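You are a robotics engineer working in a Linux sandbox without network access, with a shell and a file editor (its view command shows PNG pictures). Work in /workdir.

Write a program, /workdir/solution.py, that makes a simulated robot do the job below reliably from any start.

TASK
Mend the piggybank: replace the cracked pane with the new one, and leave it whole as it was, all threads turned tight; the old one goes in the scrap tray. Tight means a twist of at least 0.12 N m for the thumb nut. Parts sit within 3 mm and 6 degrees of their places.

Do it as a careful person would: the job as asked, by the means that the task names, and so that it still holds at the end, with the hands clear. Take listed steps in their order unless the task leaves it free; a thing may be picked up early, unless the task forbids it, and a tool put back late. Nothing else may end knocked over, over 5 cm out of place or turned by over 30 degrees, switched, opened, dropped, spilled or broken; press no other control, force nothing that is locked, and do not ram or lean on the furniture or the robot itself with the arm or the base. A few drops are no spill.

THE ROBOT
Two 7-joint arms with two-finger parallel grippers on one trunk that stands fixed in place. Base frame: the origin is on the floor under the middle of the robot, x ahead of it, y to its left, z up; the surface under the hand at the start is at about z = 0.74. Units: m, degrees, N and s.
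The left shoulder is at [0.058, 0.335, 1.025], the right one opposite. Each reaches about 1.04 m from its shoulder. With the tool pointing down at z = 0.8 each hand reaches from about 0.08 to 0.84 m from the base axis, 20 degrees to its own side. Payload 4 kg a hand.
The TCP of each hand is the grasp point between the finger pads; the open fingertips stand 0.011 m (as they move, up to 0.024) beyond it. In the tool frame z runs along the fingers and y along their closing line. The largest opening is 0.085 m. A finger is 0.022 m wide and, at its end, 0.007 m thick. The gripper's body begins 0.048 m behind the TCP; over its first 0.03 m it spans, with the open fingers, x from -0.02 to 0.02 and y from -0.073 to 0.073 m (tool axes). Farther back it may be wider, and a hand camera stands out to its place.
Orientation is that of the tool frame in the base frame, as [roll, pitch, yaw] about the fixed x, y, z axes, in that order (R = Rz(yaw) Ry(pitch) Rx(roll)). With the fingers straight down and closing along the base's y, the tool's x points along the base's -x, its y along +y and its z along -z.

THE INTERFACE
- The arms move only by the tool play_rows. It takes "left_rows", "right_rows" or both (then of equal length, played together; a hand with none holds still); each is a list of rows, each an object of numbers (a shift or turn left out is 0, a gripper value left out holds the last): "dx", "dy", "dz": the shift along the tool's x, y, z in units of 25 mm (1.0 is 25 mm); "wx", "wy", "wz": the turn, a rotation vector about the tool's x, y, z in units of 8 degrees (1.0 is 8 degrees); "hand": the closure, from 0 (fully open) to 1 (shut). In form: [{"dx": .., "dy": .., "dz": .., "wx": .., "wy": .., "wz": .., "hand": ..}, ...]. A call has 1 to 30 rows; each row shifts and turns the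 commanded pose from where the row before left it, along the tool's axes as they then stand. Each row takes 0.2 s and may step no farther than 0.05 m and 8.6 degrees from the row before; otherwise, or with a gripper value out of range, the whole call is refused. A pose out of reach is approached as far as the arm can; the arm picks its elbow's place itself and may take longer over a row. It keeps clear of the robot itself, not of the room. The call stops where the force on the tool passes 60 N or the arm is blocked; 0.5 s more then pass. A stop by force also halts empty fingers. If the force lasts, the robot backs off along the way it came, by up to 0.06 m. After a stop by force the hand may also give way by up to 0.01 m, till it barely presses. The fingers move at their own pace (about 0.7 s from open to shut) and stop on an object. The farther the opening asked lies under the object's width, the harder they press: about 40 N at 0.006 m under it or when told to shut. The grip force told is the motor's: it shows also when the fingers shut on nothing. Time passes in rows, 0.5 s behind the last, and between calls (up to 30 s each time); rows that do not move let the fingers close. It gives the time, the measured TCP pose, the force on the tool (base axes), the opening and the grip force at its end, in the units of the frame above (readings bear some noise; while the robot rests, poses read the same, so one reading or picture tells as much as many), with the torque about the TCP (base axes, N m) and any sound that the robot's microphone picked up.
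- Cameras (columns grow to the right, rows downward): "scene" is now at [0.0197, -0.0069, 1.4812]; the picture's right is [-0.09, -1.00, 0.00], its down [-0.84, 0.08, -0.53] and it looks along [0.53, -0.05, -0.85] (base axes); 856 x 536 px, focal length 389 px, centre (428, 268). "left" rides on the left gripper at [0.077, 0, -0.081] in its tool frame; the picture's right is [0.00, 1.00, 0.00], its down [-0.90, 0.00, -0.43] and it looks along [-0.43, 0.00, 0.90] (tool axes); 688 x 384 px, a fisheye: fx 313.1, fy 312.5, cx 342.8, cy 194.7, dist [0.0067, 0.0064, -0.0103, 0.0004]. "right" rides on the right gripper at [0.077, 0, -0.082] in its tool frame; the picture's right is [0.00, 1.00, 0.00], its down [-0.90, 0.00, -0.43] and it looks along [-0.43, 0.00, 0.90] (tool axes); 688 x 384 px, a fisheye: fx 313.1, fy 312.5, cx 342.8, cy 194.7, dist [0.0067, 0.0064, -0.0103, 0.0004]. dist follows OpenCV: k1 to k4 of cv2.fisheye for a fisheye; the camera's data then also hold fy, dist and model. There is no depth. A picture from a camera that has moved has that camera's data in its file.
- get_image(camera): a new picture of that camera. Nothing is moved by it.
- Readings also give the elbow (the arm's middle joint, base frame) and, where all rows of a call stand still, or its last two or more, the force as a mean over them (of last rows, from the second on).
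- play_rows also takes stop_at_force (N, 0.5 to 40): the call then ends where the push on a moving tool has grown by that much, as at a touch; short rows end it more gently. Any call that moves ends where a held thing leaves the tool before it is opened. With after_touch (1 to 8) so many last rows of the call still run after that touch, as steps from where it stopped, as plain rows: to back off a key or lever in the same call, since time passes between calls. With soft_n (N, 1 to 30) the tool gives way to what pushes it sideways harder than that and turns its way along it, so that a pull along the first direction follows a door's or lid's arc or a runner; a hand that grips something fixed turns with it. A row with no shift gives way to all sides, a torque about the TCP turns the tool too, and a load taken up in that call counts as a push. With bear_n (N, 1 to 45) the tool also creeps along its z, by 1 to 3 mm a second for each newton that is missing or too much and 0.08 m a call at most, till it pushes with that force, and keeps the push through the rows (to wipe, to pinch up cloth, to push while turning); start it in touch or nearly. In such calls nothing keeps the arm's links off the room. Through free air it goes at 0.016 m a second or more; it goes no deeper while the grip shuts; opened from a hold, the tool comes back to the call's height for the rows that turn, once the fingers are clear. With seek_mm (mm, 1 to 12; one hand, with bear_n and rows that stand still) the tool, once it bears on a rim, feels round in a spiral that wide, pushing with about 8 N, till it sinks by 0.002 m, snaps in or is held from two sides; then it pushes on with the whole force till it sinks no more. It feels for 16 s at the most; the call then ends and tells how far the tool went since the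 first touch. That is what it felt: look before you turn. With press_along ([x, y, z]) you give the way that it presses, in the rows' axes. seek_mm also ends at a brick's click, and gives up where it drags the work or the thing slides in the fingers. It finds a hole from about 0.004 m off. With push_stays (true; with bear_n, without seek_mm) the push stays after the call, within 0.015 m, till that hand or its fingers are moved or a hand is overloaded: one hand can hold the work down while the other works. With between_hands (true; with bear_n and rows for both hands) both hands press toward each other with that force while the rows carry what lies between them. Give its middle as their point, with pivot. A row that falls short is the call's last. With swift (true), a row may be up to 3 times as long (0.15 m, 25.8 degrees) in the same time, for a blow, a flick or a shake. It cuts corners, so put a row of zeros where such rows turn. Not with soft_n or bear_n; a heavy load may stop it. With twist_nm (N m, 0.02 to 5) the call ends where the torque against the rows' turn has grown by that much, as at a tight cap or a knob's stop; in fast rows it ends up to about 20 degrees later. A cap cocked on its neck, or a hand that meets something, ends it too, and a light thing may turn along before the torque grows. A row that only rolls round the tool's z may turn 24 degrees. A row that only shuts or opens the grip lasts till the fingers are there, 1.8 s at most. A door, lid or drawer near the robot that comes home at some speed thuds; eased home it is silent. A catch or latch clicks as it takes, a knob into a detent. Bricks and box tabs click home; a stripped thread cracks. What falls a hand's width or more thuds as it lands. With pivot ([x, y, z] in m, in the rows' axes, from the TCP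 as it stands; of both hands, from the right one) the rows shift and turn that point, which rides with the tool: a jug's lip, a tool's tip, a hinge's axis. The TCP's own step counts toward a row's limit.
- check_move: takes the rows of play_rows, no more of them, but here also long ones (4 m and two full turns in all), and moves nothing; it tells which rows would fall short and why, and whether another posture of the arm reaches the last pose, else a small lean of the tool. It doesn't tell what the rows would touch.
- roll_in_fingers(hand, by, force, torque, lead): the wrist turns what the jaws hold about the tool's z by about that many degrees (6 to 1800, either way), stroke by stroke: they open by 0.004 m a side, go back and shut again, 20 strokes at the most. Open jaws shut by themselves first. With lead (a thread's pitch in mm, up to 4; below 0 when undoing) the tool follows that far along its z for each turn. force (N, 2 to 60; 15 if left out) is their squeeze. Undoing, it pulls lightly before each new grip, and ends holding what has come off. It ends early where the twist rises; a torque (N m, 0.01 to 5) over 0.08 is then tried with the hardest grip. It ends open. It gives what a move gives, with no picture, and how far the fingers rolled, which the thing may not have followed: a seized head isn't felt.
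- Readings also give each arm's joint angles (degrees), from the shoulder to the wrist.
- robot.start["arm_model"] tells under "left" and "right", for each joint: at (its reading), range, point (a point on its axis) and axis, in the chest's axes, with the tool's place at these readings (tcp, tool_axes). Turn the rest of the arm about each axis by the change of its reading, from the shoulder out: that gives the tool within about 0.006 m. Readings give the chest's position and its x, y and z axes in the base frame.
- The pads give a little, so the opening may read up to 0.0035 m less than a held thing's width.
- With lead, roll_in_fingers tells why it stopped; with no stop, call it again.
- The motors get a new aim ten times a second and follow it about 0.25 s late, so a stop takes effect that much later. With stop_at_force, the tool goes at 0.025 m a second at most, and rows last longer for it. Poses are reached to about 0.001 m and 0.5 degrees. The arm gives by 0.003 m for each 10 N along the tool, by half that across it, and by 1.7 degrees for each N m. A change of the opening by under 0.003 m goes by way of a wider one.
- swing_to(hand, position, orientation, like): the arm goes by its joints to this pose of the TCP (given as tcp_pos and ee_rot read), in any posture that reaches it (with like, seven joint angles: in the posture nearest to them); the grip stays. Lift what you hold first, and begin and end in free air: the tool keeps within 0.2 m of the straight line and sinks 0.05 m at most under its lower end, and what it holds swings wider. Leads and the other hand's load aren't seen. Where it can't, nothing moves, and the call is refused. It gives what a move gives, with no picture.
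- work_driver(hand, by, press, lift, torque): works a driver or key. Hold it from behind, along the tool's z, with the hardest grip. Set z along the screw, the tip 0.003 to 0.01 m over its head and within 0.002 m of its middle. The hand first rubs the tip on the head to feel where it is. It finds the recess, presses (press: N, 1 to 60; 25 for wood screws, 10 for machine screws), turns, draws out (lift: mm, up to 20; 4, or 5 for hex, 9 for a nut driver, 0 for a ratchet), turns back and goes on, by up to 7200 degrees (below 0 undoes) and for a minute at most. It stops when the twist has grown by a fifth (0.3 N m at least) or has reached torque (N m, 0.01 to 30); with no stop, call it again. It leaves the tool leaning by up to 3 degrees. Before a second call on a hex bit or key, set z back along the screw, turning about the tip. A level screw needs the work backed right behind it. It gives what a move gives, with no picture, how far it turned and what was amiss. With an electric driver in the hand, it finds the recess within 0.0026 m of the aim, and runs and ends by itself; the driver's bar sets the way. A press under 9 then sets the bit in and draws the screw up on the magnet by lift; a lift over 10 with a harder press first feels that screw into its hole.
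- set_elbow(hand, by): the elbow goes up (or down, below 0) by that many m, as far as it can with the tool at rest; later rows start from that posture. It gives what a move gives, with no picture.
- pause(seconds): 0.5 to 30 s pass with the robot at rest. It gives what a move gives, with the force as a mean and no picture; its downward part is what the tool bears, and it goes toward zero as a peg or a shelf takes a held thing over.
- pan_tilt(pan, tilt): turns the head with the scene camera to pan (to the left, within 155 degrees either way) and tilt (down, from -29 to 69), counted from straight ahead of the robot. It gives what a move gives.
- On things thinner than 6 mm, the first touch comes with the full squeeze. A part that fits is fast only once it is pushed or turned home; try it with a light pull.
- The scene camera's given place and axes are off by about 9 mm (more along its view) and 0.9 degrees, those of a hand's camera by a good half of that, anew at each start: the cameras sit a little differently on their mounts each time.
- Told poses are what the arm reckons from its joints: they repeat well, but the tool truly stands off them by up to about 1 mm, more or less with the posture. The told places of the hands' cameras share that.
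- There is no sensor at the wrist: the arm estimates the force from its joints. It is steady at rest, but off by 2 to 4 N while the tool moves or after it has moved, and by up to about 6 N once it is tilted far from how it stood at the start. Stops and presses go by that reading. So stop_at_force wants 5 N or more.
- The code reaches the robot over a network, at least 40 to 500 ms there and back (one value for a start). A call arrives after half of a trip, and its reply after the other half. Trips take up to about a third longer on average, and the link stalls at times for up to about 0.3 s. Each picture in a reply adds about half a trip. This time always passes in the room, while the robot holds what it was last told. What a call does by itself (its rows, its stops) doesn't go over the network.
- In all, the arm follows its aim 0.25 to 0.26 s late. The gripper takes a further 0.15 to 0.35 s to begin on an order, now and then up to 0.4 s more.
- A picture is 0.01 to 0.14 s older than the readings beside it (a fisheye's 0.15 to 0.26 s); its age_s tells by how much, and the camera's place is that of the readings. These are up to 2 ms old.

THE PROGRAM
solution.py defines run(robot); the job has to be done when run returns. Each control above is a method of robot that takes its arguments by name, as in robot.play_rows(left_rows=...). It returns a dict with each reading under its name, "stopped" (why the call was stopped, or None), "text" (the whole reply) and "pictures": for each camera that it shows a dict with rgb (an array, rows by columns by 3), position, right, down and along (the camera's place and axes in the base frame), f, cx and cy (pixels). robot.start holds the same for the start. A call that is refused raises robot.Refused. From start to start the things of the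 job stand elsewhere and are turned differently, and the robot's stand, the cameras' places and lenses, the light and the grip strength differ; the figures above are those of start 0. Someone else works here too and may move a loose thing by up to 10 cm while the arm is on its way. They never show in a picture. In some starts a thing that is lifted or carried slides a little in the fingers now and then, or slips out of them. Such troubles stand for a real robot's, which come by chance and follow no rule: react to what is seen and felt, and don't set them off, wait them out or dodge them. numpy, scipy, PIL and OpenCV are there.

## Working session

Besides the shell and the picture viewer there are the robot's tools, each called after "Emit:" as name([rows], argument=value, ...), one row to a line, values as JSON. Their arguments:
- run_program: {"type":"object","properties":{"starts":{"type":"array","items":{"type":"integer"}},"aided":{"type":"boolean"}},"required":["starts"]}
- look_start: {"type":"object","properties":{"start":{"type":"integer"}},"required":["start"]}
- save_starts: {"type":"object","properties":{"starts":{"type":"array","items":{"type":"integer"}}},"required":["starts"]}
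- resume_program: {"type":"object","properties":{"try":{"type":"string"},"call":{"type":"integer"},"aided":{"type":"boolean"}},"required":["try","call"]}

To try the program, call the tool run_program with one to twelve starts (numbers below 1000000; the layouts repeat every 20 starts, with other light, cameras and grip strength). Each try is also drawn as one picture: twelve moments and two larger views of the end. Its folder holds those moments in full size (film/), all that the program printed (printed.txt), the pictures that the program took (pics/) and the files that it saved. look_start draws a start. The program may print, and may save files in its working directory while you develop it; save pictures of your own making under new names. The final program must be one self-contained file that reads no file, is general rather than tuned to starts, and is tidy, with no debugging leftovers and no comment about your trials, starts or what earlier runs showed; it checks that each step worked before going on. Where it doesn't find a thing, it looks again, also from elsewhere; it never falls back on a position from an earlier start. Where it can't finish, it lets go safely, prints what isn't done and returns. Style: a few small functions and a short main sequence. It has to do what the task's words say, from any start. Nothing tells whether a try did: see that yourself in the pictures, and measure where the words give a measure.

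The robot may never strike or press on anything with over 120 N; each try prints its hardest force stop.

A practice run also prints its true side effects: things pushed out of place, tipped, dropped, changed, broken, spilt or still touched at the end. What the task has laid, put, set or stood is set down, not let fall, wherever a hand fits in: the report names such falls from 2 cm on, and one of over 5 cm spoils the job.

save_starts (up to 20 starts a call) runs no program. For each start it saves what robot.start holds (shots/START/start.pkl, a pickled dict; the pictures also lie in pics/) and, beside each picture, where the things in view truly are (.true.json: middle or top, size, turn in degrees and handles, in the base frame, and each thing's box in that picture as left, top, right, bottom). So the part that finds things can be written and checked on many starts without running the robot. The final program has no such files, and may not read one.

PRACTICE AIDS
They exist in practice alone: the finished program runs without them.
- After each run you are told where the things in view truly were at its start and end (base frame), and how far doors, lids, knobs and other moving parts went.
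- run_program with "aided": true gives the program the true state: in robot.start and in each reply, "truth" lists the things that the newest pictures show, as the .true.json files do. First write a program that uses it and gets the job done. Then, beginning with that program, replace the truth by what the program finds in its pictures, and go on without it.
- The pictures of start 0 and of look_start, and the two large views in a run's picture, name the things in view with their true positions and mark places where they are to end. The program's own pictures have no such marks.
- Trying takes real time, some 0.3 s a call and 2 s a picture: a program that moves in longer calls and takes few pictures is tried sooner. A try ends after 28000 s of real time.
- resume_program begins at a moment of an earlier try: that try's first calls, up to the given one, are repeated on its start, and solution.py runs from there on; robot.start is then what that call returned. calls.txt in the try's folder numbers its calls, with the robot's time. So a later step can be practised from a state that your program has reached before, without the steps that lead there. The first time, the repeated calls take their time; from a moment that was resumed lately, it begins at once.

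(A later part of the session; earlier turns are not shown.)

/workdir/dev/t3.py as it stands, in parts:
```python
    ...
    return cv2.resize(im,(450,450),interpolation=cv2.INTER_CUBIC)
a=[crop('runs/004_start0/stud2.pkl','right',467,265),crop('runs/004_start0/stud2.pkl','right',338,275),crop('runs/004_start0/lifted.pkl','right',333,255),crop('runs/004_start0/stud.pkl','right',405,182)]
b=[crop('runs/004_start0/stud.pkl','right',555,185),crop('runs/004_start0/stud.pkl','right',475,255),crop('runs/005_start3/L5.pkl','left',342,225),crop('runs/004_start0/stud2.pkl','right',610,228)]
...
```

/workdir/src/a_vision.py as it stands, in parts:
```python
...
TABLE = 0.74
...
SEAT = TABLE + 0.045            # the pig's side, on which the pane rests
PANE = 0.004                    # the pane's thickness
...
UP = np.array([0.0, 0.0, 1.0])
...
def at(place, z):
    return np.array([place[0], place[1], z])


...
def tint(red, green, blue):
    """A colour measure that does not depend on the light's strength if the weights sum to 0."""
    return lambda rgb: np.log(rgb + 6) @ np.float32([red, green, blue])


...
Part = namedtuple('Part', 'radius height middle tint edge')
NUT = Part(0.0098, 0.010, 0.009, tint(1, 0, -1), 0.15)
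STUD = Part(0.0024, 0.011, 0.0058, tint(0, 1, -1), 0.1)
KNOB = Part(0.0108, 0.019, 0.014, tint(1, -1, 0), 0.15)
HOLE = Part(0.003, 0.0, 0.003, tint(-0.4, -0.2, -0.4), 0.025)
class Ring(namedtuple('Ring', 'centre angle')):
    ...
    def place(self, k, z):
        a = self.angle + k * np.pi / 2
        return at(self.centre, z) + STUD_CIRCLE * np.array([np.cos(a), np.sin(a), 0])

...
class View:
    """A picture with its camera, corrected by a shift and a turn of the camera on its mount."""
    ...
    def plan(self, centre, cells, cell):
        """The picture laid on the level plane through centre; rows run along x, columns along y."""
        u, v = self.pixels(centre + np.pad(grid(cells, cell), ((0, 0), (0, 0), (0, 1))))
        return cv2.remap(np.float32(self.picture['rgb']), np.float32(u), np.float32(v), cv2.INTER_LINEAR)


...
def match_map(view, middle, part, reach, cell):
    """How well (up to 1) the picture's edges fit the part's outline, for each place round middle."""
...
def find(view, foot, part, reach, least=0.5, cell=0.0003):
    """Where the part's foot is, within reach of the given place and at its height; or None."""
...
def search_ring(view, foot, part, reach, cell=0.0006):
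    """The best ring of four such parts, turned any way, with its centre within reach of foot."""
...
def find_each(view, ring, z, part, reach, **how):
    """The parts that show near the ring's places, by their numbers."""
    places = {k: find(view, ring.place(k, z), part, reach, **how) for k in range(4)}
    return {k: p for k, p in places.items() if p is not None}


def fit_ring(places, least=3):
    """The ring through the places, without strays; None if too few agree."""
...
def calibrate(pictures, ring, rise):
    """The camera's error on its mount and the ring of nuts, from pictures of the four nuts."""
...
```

View /workdir/view/m.png

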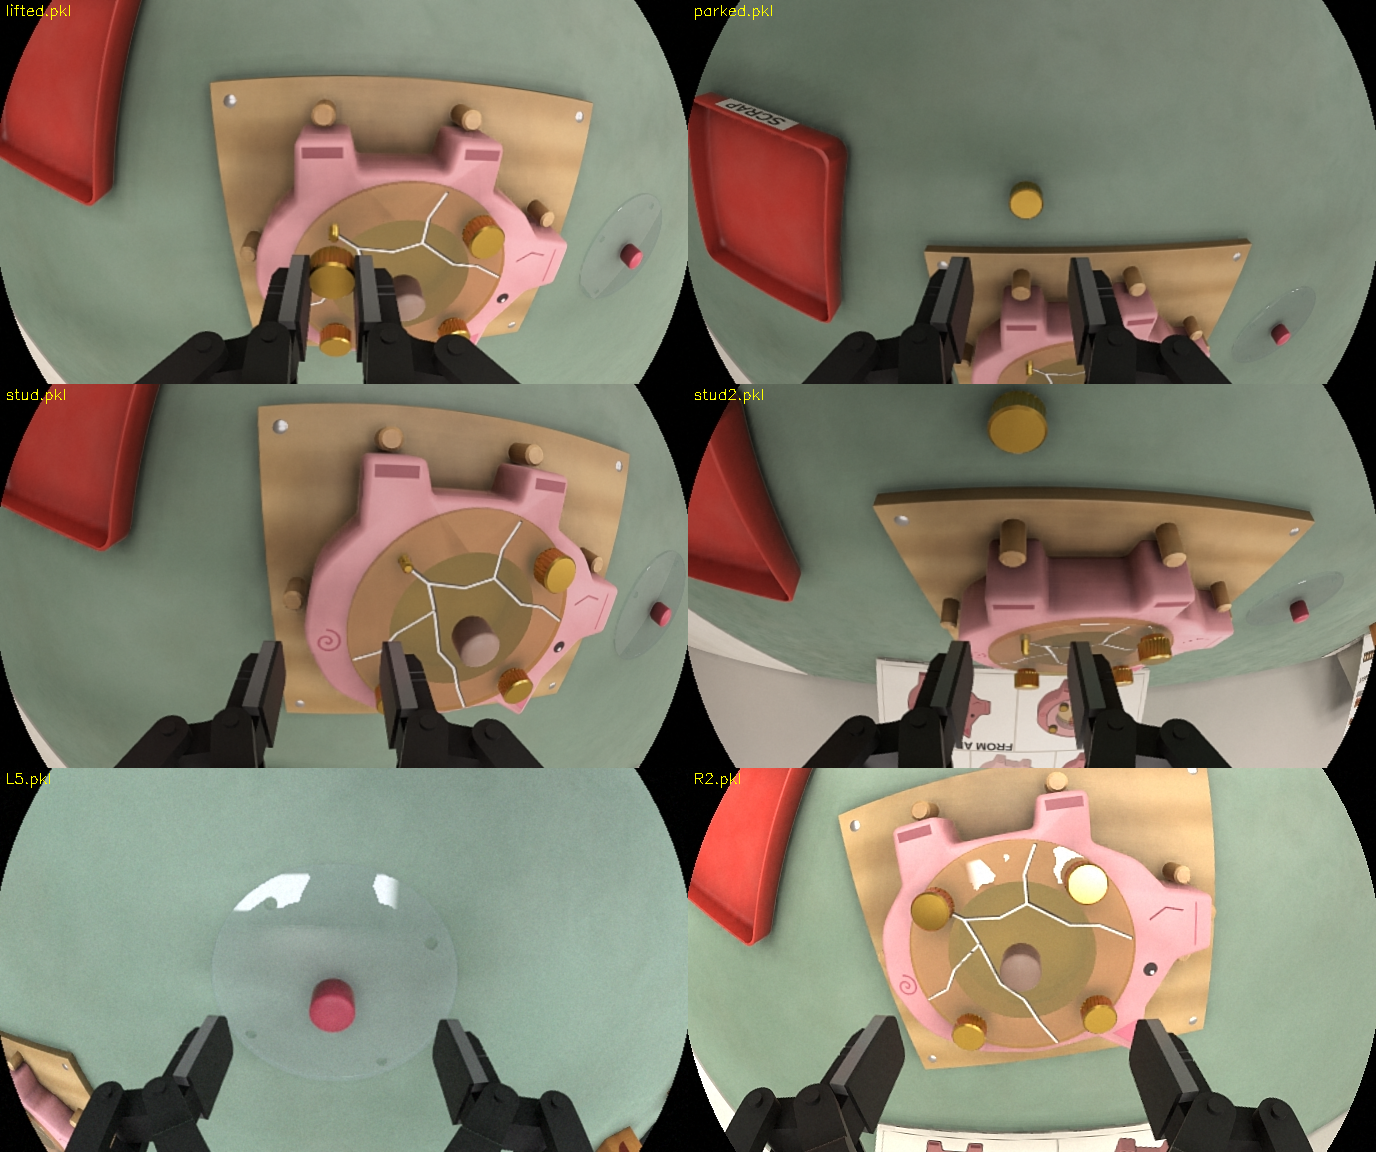

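View /workdir/start0/pics/000_scene.png

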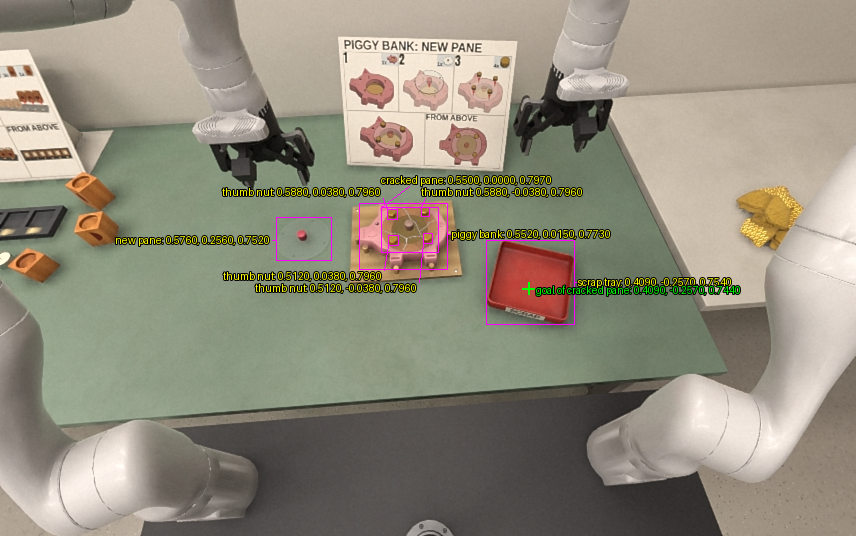

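```bash
cd /workdir && cat > dev/t7.py <<'EOF'
import sys, pickle, glob, json, time
sys.path.insert(0,'src')
from a_vision import *
np.set_printoptions(precision=1, suppress=True, linewidth=200)
def score(view, foot, part, reach=0.002, cell=0.0003):
    return match_map(view, foot+part.middle*UP, part, reach, cell).max()
for d in sorted(glob.glob('runs/005_*')):
    rs=[pickle.load(open(f'{d}/R{i}.pkl','rb')) for i in range(5)]
    c=np.array([t for t in rs[0]['truth'] if t['name']=='cracked pane'][0]['centre'])
    pics=[r['pictures']['right'] for r in rs]
    ring=search_ring(View(pics[0]),at(c,SEAT+PANE),NUT,0.045)
    m,r2=calibrate(pics,ring,0)
    out=[]
    for p in pics[1:]:
        v=View(p,m); k=find(v,at(r2.centre,SEAT),KNOB,0.006,least=0.1)
        out.append((None if k is None else (k[:2]-r2.centre)*1000, round(float(score(v,at(r2.centre,SEAT),KNOB)),2)))
    print(d[-7:],'oldknob',out)
    ls=[pickle.load(open(f'{d}/L{i}.pkl','rb')) for i in range(6)]
    t=[t for t in ls[-1]['truth'] if t['name']=='new pane'][0]
    out=[]
    for r in ls:
        v=View(r['pictures']['left']); t0=time.time()
        k=find(v,at(t['centre'],TABLE),KNOB,0.03,cell=0.0006)
        if k is None: out.append(None); continue
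        rg=search_ring(v,k,HOLE,0.004)
        hs=find_each(v,rg,TABLE,HOLE,0.003,least=0.2)
        fr=fit_ring(hs)
        out.append('k%.2f %s h%s %s'%(score(v,k,KNOB),[int(100*score(v,rg.place(j,TABLE),HOLE)) for j in range(4)],len(hs), None if fr is None else '%.1f'%((np.degrees(fr.angle)-t['yaw'])%90)))
    print('    ',out)
EOF
python3 dev/t7.py
```

```text
_start1 oldknob [(array([1.1, 1. ]), 0.17), (array([-1.1,  0.5]), 0.16), (array([ 0.5, -1.2]), 0.17), (array([-0.8, -1.5]), 0.16)]
     ['k0.59 [84, 82, 54, 88] h4 None', None, None, None, None, None]
start12 oldknob [(array([1.1, 1.4]), 0.15), (array([-1.5,  0.2]), 0.15), (array([ 0.6, -1.4]), 0.13), (array([-1.1, -1.7]), 0.16)]
     ['k0.64 [83, 67, 71, 89] h4 45.0', 'k0.58 [84, 94, 84, 90] h4 44.9', None, 'k0.60 [89, 97, 81, 78] h4 45.0', 'k0.58 [72, 66, 79, 75] h4 44.9', None]
start13 oldknob [(array([1. , 1.3]), 0.17), (array([1.2, 0.2]), 0.15), (array([ 0.7, -1.4]), 0.14), (array([-1. , -1.5]), 0.16)]
     ['k0.68 [61, 79, 86, 88] h4 None', 'k0.68 [94, 80, 73, 83] h4 None', 'k0.64 [86, 78, 93, 88] h4 None', 'k0.67 [96, 80, 71, 81] h4 None', 'k0.67 [69, 73, 70, 62] h4 None', 'k0.65 [89, 67, 83, 85] h3 None']
start15 oldknob [(array([1.1, 1.3]), 0.16), (array([ 1.9, -0.3]), 0.14), (array([ 0.7, -1.6]), 0.15), (array([-1.1, -1.5]), 0.17)]
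     [None, None, None, None, None, None]
start18 oldknob [(array([1.1, 1. ]), 0.2), (array([1.1, 0.2]), 0.18), (array([ 0.6, -1.5]), 0.17), (array([-0.9, -1.2]), 0.18)]
     ['k0.78 [80, 98, 35, 34] h3 None', 'k0.84 [83, 37, 28, 12] h3 None', 'k0.82 [78, 16, 21, 10] h1 None', 'k0.82 [14, 53, 13, 87] h2 None', 'k0.83 [7, 71, 13, 30] h3 None', 'k0.85 [11, 83, 36, 15] h2 None']
start19 oldknob [(array([1.2, 1.3]), 0.18), (array([-1.9,  0.3]), 0.16), (array([ 0.6, -1.6]), 0.19), (array([-1. , -1.5]), 0.18)]
     [None, None, None, None, None, None]
_start2 oldknob [(array([1.1, 1.2]), 0.18), (array([-1.8,  0.7]), 0.15), (array([ 0.5, -1.5]), 0.16), (array([-1.2, -1.5]), 0.18)]
     ['k0.67 [86, 67, 68, 87] h4 44.7', None, None, None, None, None]
_start3 oldknob [(array([1. , 1.2]), 0.17), (array([-1.3,  0.3]), 0.16), (array([ 0.8, -1.3]), 0.15), (array([-0.8, -1.6]), 0.17)]
     ['k0.60 [85, 73, 79, 85] h4 None', None, None, None, None, None]
_start4 oldknob [(array([1.1, 1.2]), 0.18), (array([-1.2,  0.2]), 0.17), (array([ 0.5, -1.4]), 0.17), (array([-0.9, -1.2]), 0.17)]
     ['k0.67 [87, 87, 77, 87] h4 44.9', 'k0.60 [89, 83, 82, 88] h4 44.9', 'k0.59 [89, 86, 82, 89] h4 44.8', 'k0.59 [85, 74, 74, 91] h4 44.9', 'k0.59 [85, 68, 76, 92] h4 44.9', 'k0.59 [91, 81, 66, 85] h4 45.0']
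_start5 oldknob [(array([1.4, 1.3]), 0.17), (array([ 1.7, -0.3]), 0.14), (array([ 0.5, -1.7]), 0.17), (array([-1.1, -1.5]), 0.17)]
     ['k0.65 [81, 98, 63, 83] h4 45.0', 'k0.62 [88, 98, 78, 84] h4 44.9', 'k0.59 [87, 77, 72, 87] h4 45.0', 'k0.60 [86, 72, 70, 94] h4 44.9', 'k0.61 [65, 96, 69, 64] h4 44.9', None]
_start7 oldknob [(array([1.1, 1.2]), 0.17), (array([-1.7,  0.9]), 0.17), (array([ 0.5, -1.6]), 0.16), (array([-0.9, -1.5]), 0.17)]
     ['k0.72 [82, 78, 52, 89] h4 None', 'k0.75 [84, 90, 50, 57] h2 None', 'k0.73 [84, 86, 52, 37] h2 None', 'k0.73 [89, 95, 68, 30] h3 None', 'k0.73 [72, 66, 56, 28] h2 None', 'k0.74 [87, 50, 33, 86] h2 None']
_start9 oldknob [(array([1.3, 1.2]), 0.17), (array([-1.4,  0.2]), 0.15), (array([ 0.7, -1.2]), 0.15), (array([-0.9, -1.7]), 0.16)]
     ['k0.63 [88, 82, 62, 84] h4 44.9', None, None, None, None, None]
```

```bash
cd /workdir && cat > dev/t8.py <<'EOF'
import sys, pickle, glob, json, time, itertools
sys.path.insert(0,'src')
from a_vision import *
np.set_printoptions(precision=1, suppress=True, linewidth=200)
V=[]
for d in sorted(glob.glob('runs/005_*'))[:6]:
    rs=[pickle.load(open(f'{d}/R{i}.pkl','rb')) for i in range(5)]
    c=np.array([t for t in rs[0]['truth'] if t['name']=='cracked pane'][0]['centre'])
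    pics=[r['pictures']['right'] for r in rs]
    ring=search_ring(View(pics[0]),at(c,SEAT+PANE),NUT,0.045)
    m,r2=calibrate(pics,ring,0)
    V+=[(View(p,m),at(r2.centre,SEAT)) for p in pics[1:]]
res=[]
for r,h,mid in itertools.product((.009,.0095,.01,.0105,.011),(.015,.017,.019,.021),(.013,.014,.015)):
    P=Part(r,h,mid,tint(0,-1,1),0.1)
    res.append((np.mean([match_map(v,f+mid*UP,P,0.0003,0.0003)[1,1] for v,f in V]),r,h,mid))
for x in sorted(res)[::-1][:6]: print(x)
ims=[v.plan(f+0.014*UP,150,0.0002)[...,::-1] for v,f in V[:4]]
r=pickle.load(open('runs/005_start1/L5.pkl','rb')); t=[t for t in r['truth'] if t['name']=='new pane'][0]
ims.append(View(r['pictures']['left']).plan(at(t['centre'],TABLE+.014),150,.0002)[...,::-1])
cv2.imwrite('view/m.png',np.hstack(ims))
EOF
python3 dev/t8.py
```

```text
(np.float32(0.5858589), 0.01, 0.015, 0.015)
(np.float32(0.5668245), 0.01, 0.017, 0.015)
(np.float32(0.5633357), 0.0105, 0.015, 0.015)
(np.float32(0.5539286), 0.0095, 0.017, 0.015)
(np.float32(0.5534435), 0.01, 0.017, 0.014)
(np.float32(0.5533874), 0.01, 0.015, 0.014)[ WARN:0@7.289] global loadsave.cpp:1063 imwrite_ Unsupported depth image for selected encoder is fallbacked to CV_8U.
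```

View /workdir/view/m.png

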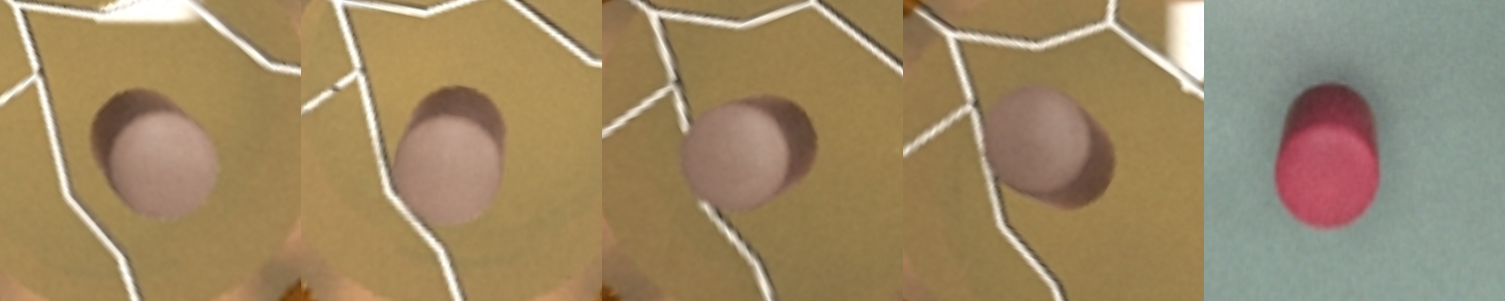

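```bash
cd /workdir && sed -i 's/for r,h,mid in itertools.product.*/for r,h,mid in itertools.product((.0096,.0098,.01,.0102),(.013,.015,.017,.019),(.0145,.015,.0155,.016)):/; s/tint(0,-1,1),0.1/tint(0,-1,1),0.06/' dev/t8.py && python3 dev/t8.py 2>/dev/null; cat > dev/t9.py <<'EOF'
import sys, pickle, glob, json, time, itertools
sys.path.insert(0,'src')
from a_vision import *
np.set_printoptions(precision=1, suppress=True, linewidth=200)
ims=[]
for d in ('runs/004_start0','runs/004_start10'):
    for n in ('lifted','parked','stud','stud2'):
        r=pickle.load(open(f'{d}/{n}.pkl','rb')); v=View(r['pictures']['right'])
        c=np.array([t for t in r['truth'] if t['name']=='cracked pane'][0]['centre'])
        s=at(c+[-.0382,-.0382,0],SEAT)
        for nm,P in (('g-b',STUD),('r-b',STUD._replace(tint=tint(1,0,-1))),('above',Part(.0024,.007,.008,tint(0,1,-1),.1))):
            mm=match_map(v,s+P.middle*UP,P,0.015,0.0003)
            p=find(v,s,P,0.015,least=0.1)
            print(d[-7:],n,nm,'%.2f'%mm.max(),None if p is None else (p-s)*1000)
        ims.append(np.hstack([v.plan(s+.006*UP,100,.0002)[...,::-1],np.repeat((128+200*(lambda t:t-np.median(t))(tint(0,1,-1)(v.plan(s+.006*UP,100,.0002))))[...,None],3,-1)]))
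cv2.imwrite('view/m.png',np.uint8(np.clip(np.vstack([np.hstack(ims[:4]),np.hstack(ims[4:])]),0,255)))
EOF
python3 dev/t9.py
```

```text
(np.float32(0.73078823), 0.0102, 0.013, 0.016)
(np.float32(0.72726184), 0.0102, 0.013, 0.0155)
(np.float32(0.72366667), 0.01, 0.013, 0.016)
(np.float32(0.72351265), 0.01, 0.015, 0.016)
(np.float32(0.72181225), 0.01, 0.013, 0.0155)
(np.float32(0.7206518), 0.01, 0.015, 0.0155)
_start0 lifted g-b 0.82 [10.2 -5.2  0. ]
_start0 lifted r-b 0.75 [10.1 -5.1  0. ]
_start0 lifted above 0.78 [ 9.8 -5.4  0. ]
_start0 parked g-b 0.67 None
_start0 parked r-b 0.61 None
_start0 parked above 0.64 None
_start0 stud g-b 0.86 [ 7.2 -2.7  0. ]
_start0 stud r-b 0.84 [ 7.3 -2.7  0. ]
_start0 stud above 0.84 [ 6.5 -3.   0. ]
_start0 stud2 g-b 0.50 None
_start0 stud2 r-b 0.44 None
_start0 stud2 above 0.62 None
start10 lifted g-b 0.75 [-1.  -0.3  0. ]
start10 lifted r-b 0.73 [-0.9 -0.3  0. ]
start10 lifted above 0.84 [-1.6 -0.4  0. ]
start10 parked g-b 0.38 None
start10 parked r-b 0.37 None
start10 parked above 0.44 None
start10 stud g-b 0.81 [ 1.1 -1.4  0. ]
start10 stud r-b 0.79 [ 1.1 -1.4  0. ]
start10 stud above 0.86 [ 0.5 -1.7  0. ]
start10 stud2 g-b 0.74 [ 1.2 -0.6  0. ]
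start10 stud2 r-b 0.71 [ 1.8 -0.5  0. ]
start10 stud2 above 0.80 [-1.2 -0.6  0. ]
```

View /workdir/view/m.png

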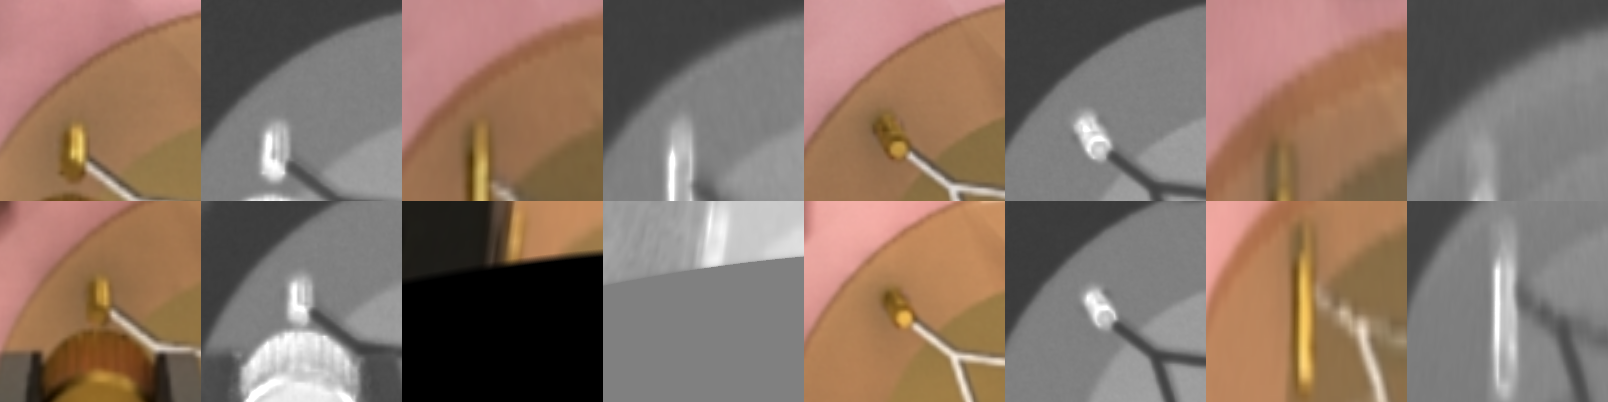

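```bash
cd /workdir && cut -c1-220 runs/005_start1/printed.txt; python3 -c "
import pickle
for s in range(20):
    st=pickle.load(open(f'shots/{s}/start.pkl','rb'))
    print(s,st['left_joint angles'],st['right_joint angles'],st['left_tcp_pos'],st['right_tcp_pos'],st['left_ee_rot'][2],st['right_ee_rot'][2])
print([j['range'] for j in st['arm_model']['left']['joints']] if 'joints' in st['arm_model']['left'] else st['arm_model']['left'])
"
```

```text
R t 5.2 cmd [0.6, -0.05, 0.96] pos [0.5994, -0.0504, 0.9602] [-180.0, 0.1, -180.0] F [-0.73, -0.74, -1.7] Tz -0.04 gap 0.0853 0.0 j7 135.3 stop None
R t 8.5 cmd [0.6, -0.05, 0.87] pos [0.5999, -0.0499, 0.8699] [-180.0, -0.1, -135.1] F [-0.22, 0.81, -0.8] Tz 0.05 gap 0.0853 0.1 j7 173.4 stop None
R t 12.1 cmd [0.6, -0.05, 0.87] pos [0.6004, -0.0505, 0.87] [-179.9, -0.1, 169.9] F [0.1, 0.77, 0.29] Tz -0.19 gap 0.0853 0.0 j7 123.7 stop None
R t 15.6 cmd [0.6, -0.05, 0.87] pos [0.6002, -0.0504, 0.8696] [-179.8, 0.0, 115.0] F [0.65, 0.81, -1.92] Tz 0.05 gap 0.0853 0.0 j7 74.0 stop None
R t 19.1 cmd [0.6, -0.05, 0.87] pos [0.6004, -0.0501, 0.8698] [-179.8, 0.0, 60.1] F [0.22, -0.29, -0.04] Tz -0.09 gap 0.0853 0.1 j7 25.5 stop None
roll {} -3 t 23.9 cmd [0.6, -0.05, 0.89] pos [0.6001, -0.05, 0.8906] [-180.0, 0.0, -131.9] F [-0.3, -0.7, -0.8] Tz 0.09 gap 0.0853 0.1 j7 166.6 stop None
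[2.1, 69.9, -82.1, 60.2, 68.7, 93.4, 166.6]
roll {} 3 t 26.8 cmd [0.6, -0.05, 0.89] pos [0.6002, -0.0501, 0.8901] [-180.0, 0.1, 59.8] F [0.8, -0.3, -0.4] Tz 0.12 gap 0.0853 0.0 j7 48.4 stop None
[42.2, 50.5, 33.7, 62.6, -26.4, 74.0, 48.4]
refused row 1 steps farther than a row can; nothing moved
refused row 1 steps farther than a row can; nothing moved
L t 33.3 cmd [0.418, 0.315, 0.92] pos [0.4177, 0.3149, 0.9197] [-179.9, 0.1, -179.8] F [-0.46, 1.9, 1.58] Tz 0.12 gap 0.0853 0.1 j7 153.5 stop None
L t 36.4 cmd [0.418, 0.315, 0.82] pos [0.4181, 0.3146, 0.8197] [-179.8, 0.0, 144.9] F [-1.02, 1.98, -0.19] Tz 0.18 gap 0.0853 0.0 j7 164.6 stop None
L t 39.9 cmd [0.418, 0.315, 0.82] pos [0.4183, 0.315, 0.8195] [-179.8, 0.0, -165.1] F [-0.4, 1.17, 0.37] Tz 0.12 gap 0.0853 0.0 j7 125.0 stop None
L t 43.5 cmd [0.418, 0.315, 0.82] pos [0.418, 0.3148, 0.8196] [-180.0, -0.1, -115.2] F [-0.42, 2.02, 2.34] Tz 0.11 gap 0.0853 0.0 j7 86.8 stop None
L t 47.0 cmd [0.418, 0.315, 0.82] pos [0.4185, 0.3152, 0.8194] [179.8, -0.1, -60.2] F [-1.58, 1.29, -0.58] Tz 0.13 gap 0.0853 0.2 j7 45.9 stop None
L t 52.1 cmd [0.418, 0.315, 0.79] pos [0.4181, 0.3153, 0.7903] [-179.9, 0.0, 179.9] F [-1.34, 0.33, 1.48] Tz 0.15 gap 0.0853 0.1 j7 132.2 stop None
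    truth leaflet [([0.923, -0.066, 0.873], -97.0, 0)]
0 [-18.7, 30.4, -53.7, 85.0, 25.0, 77.1, 143.3] [-29.0, 38.4, -70.1, 80.0, 35.8, 85.8, 140.8] [0.4984, 0.2172, 1.0131] [0.5197, -0.2597, 1.0296] 179.9 180.0
1 [-8.6, 33.2, -48.7, 78.1, 24.7, 79.5, 140.1] [-15.6, 30.3, -51.7, 81.5, 23.8, 79.5, 143.5] [0.5173, 0.1686, 1.0156] [0.5042, -0.2042, 1.0268] -179.8 -180.0
2 [-7.2, 18.2, -24.0, 84.6, 7.5, 78.7, 162.7] [-7.3, 18.4, -44.3, 84.5, 12.9, 82.2, 142.8] [0.4802, 0.2552, 1.0552] [0.4314, -0.1593, 1.0751] -179.9 180.0
3 [-23.4, 36.1, -68.7, 81.3, 33.5, 84.8, 135.8] [-20.0, 28.9, -54.0, 83.2, 23.4, 79.7, 145.3] [0.5002, 0.2128, 1.0336] [0.4953, -0.2241, 1.0324] -180.0 -180.0
4 [24.8, 25.8, 40.6, 83.7, -16.9, 76.8, -163.2] [13.4, 20.5, -24.7, 75.7, 8.4, 85.6, 142.6] [0.5261, 0.3409, 1.0183] [0.4474, -0.1062, 1.0869] -180.0 -180.0
5 [14.5, 20.8, -23.2, 77.3, 8.1, 83.6, 142.7] [116.8, -36.4, 76.8, 91.7, 35.6, 96.3, 141.4] [0.4482, 0.1045, 1.0748] [0.421, -0.3445, 1.0964] 180.0 -180.0
6 [-5.2, 28.9, -38.6, 78.5, 17.9, 78.7, 146.6] [-25.7, 32.7, -67.0, 80.9, 30.0, 85.5, 140.0] [0.5128, 0.18, 1.0257] [0.4936, -0.2284, 1.0516] -180.0 -180.0
7 [-15.0, 30.6, -52.3, 80.1, 24.1, 80.9, 142.9] [-16.5, 32.3, -54.5, 82.8, 26.4, 78.3, 140.9] [0.5046, 0.2001, 1.0331] [0.5049, -0.2007, 1.0128] 180.0 180.0
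8 [-41.5, 36.0, -101.5, 89.2, 35.4, 97.4, 122.6] [13.9, 19.9, -23.6, 73.0, 7.8, 88.8, 143.5] [0.3956, 0.2348, 1.1034] [0.4465, -0.1102, 1.1059] -180.0 -180.0
9 [-3.1, 21.2, -24.1, 81.9, 8.6, 78.7, 158.7] [-11.6, 16.7, -47.1, 82.7, 12.2, 85.8, 144.8] [0.4942, 0.2259, 1.0485] [0.426, -0.1736, 1.0982] 180.0 180.0
10 [11.5, 20.4, -25.9, 79.7, 8.8, 81.9, 142.7] [-38.9, 38.4, -82.1, 90.5, 38.2, 84.6, 134.8] [0.4456, 0.1133, 1.0673] [0.4703, -0.273, 1.0238] -180.0 180.0
11 [-8.8, 25.5, -36.0, 83.8, 15.1, 75.6, 151.6] [-21.1, 33.8, -59.5, 86.4, 29.6, 76.8, 139.1] [0.5, 0.2134, 1.0202] [0.4993, -0.2154, 0.9989] -179.9 180.0
12 [-33.9, 28.0, -62.8, 77.9, 24.7, 88.5, 153.3] [0.0, 20.4, -38.9, 83.7, 12.7, 80.3, 140.9] [0.4932, 0.2983, 1.0846] [0.4391, -0.1346, 1.0604] -179.9 -179.8
13 [-1.3, 12.8, -29.7, 85.6, 6.4, 83.2, 151.5] [-29.7, 29.7, -67.6, 80.3, 27.3, 87.6, 143.9] [0.4216, 0.1839, 1.0897] [0.4831, -0.249, 1.0738] -179.9 180.0
14 [-4.0, 17.2, -38.5, 86.5, 10.9, 79.9, 144.8] [-16.2, 30.8, -55.2, 77.6, 25.0, 84.2, 142.5] [0.4305, 0.1612, 1.0652] [0.505, -0.2009, 1.0507] 180.0 180.0
15 [137.6, -44.5, 83.0, 88.8, 44.5, 95.7, 128.2] [-15.0, 30.0, -50.7, 81.4, 23.2, 79.4, 143.9] [0.4718, 0.2695, 1.0554] [0.5036, -0.2034, 1.0266] 180.0 180.0
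16 [-8.1, 16.7, -23.3, 82.8, 6.6, 81.9, 164.7] [-20.8, 31.4, -59.4, 81.0, 26.8, 82.7, 141.8] [0.4745, 0.2643, 1.0756] [0.4986, -0.2159, 1.0403] 180.0 180.0
17 [-37.2, 27.0, -85.1, 88.7, 26.9, 89.0, 132.0] [-13.3, 30.2, -50.1, 79.1, 23.0, 81.3, 143.7] [0.4073, 0.2139, 1.0903] [0.5064, -0.1956, 1.0362] -179.9 180.0
18 [3.9, 33.9, -35.8, 72.7, 19.5, 79.3, 141.5] [-40.8, 17.3, -75.2, 89.3, 16.8, 86.2, 145.2] [0.53, 0.1237, 1.01] [0.3979, -0.2306, 1.1005] 180.0 -179.9
19 [-5.0, 15.0, -36.5, 86.5, 9.0, 81.4, 148.1] [-31.6, 33.1, -69.3, 88.2, 31.3, 80.4, 140.1] [0.4248, 0.1761, 1.0771] [0.4817, -0.2519, 1.0219] 180.0 -180.0
{'at': [-5.04, 14.98, -36.53, 86.49, 8.95, 81.44, 148.09], 'range': [[-175.0, 175.0], [-126.0, 126.0], [-175.0, 175.0], [2.0, 145.0], [-175.0, 175.0], [-117.0, 117.0], [-175.0, 175.0]], 'point': [[0.06, 0.33, -0.1284], [0.0595, 0.3354, 0.0], [0.1131, 0.3465, 0.2032], [0.1641, 0.3458, 0.4075], [0.3359, 0.2315, 0.3776], [0.4247, 0.176, 0.3619], [0.4248, 0.1758, 0.1944]], 'axis': [[0.0, 0.0, -1.0], [-0.0878, 0.9961, 0.0], [0.2574, 0.0227, 0.966], [0.5023, 0.8509, -0.1538], [0.8397, -0.5225, -0.1481], [0.5283, 0.8491, 0.0001], [0.0007, -0.0003, -1.0]], 'slides': [False, False, False, False, False, False, False], 'tcp': [0.4249, 0.1758, 0.0524], 'tool_axes': [[-1.0, -0.0003, -0.0007], [-0.0003, 1.0, -0.0003], [0.0007, -0.0003, -1.0]]}
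```

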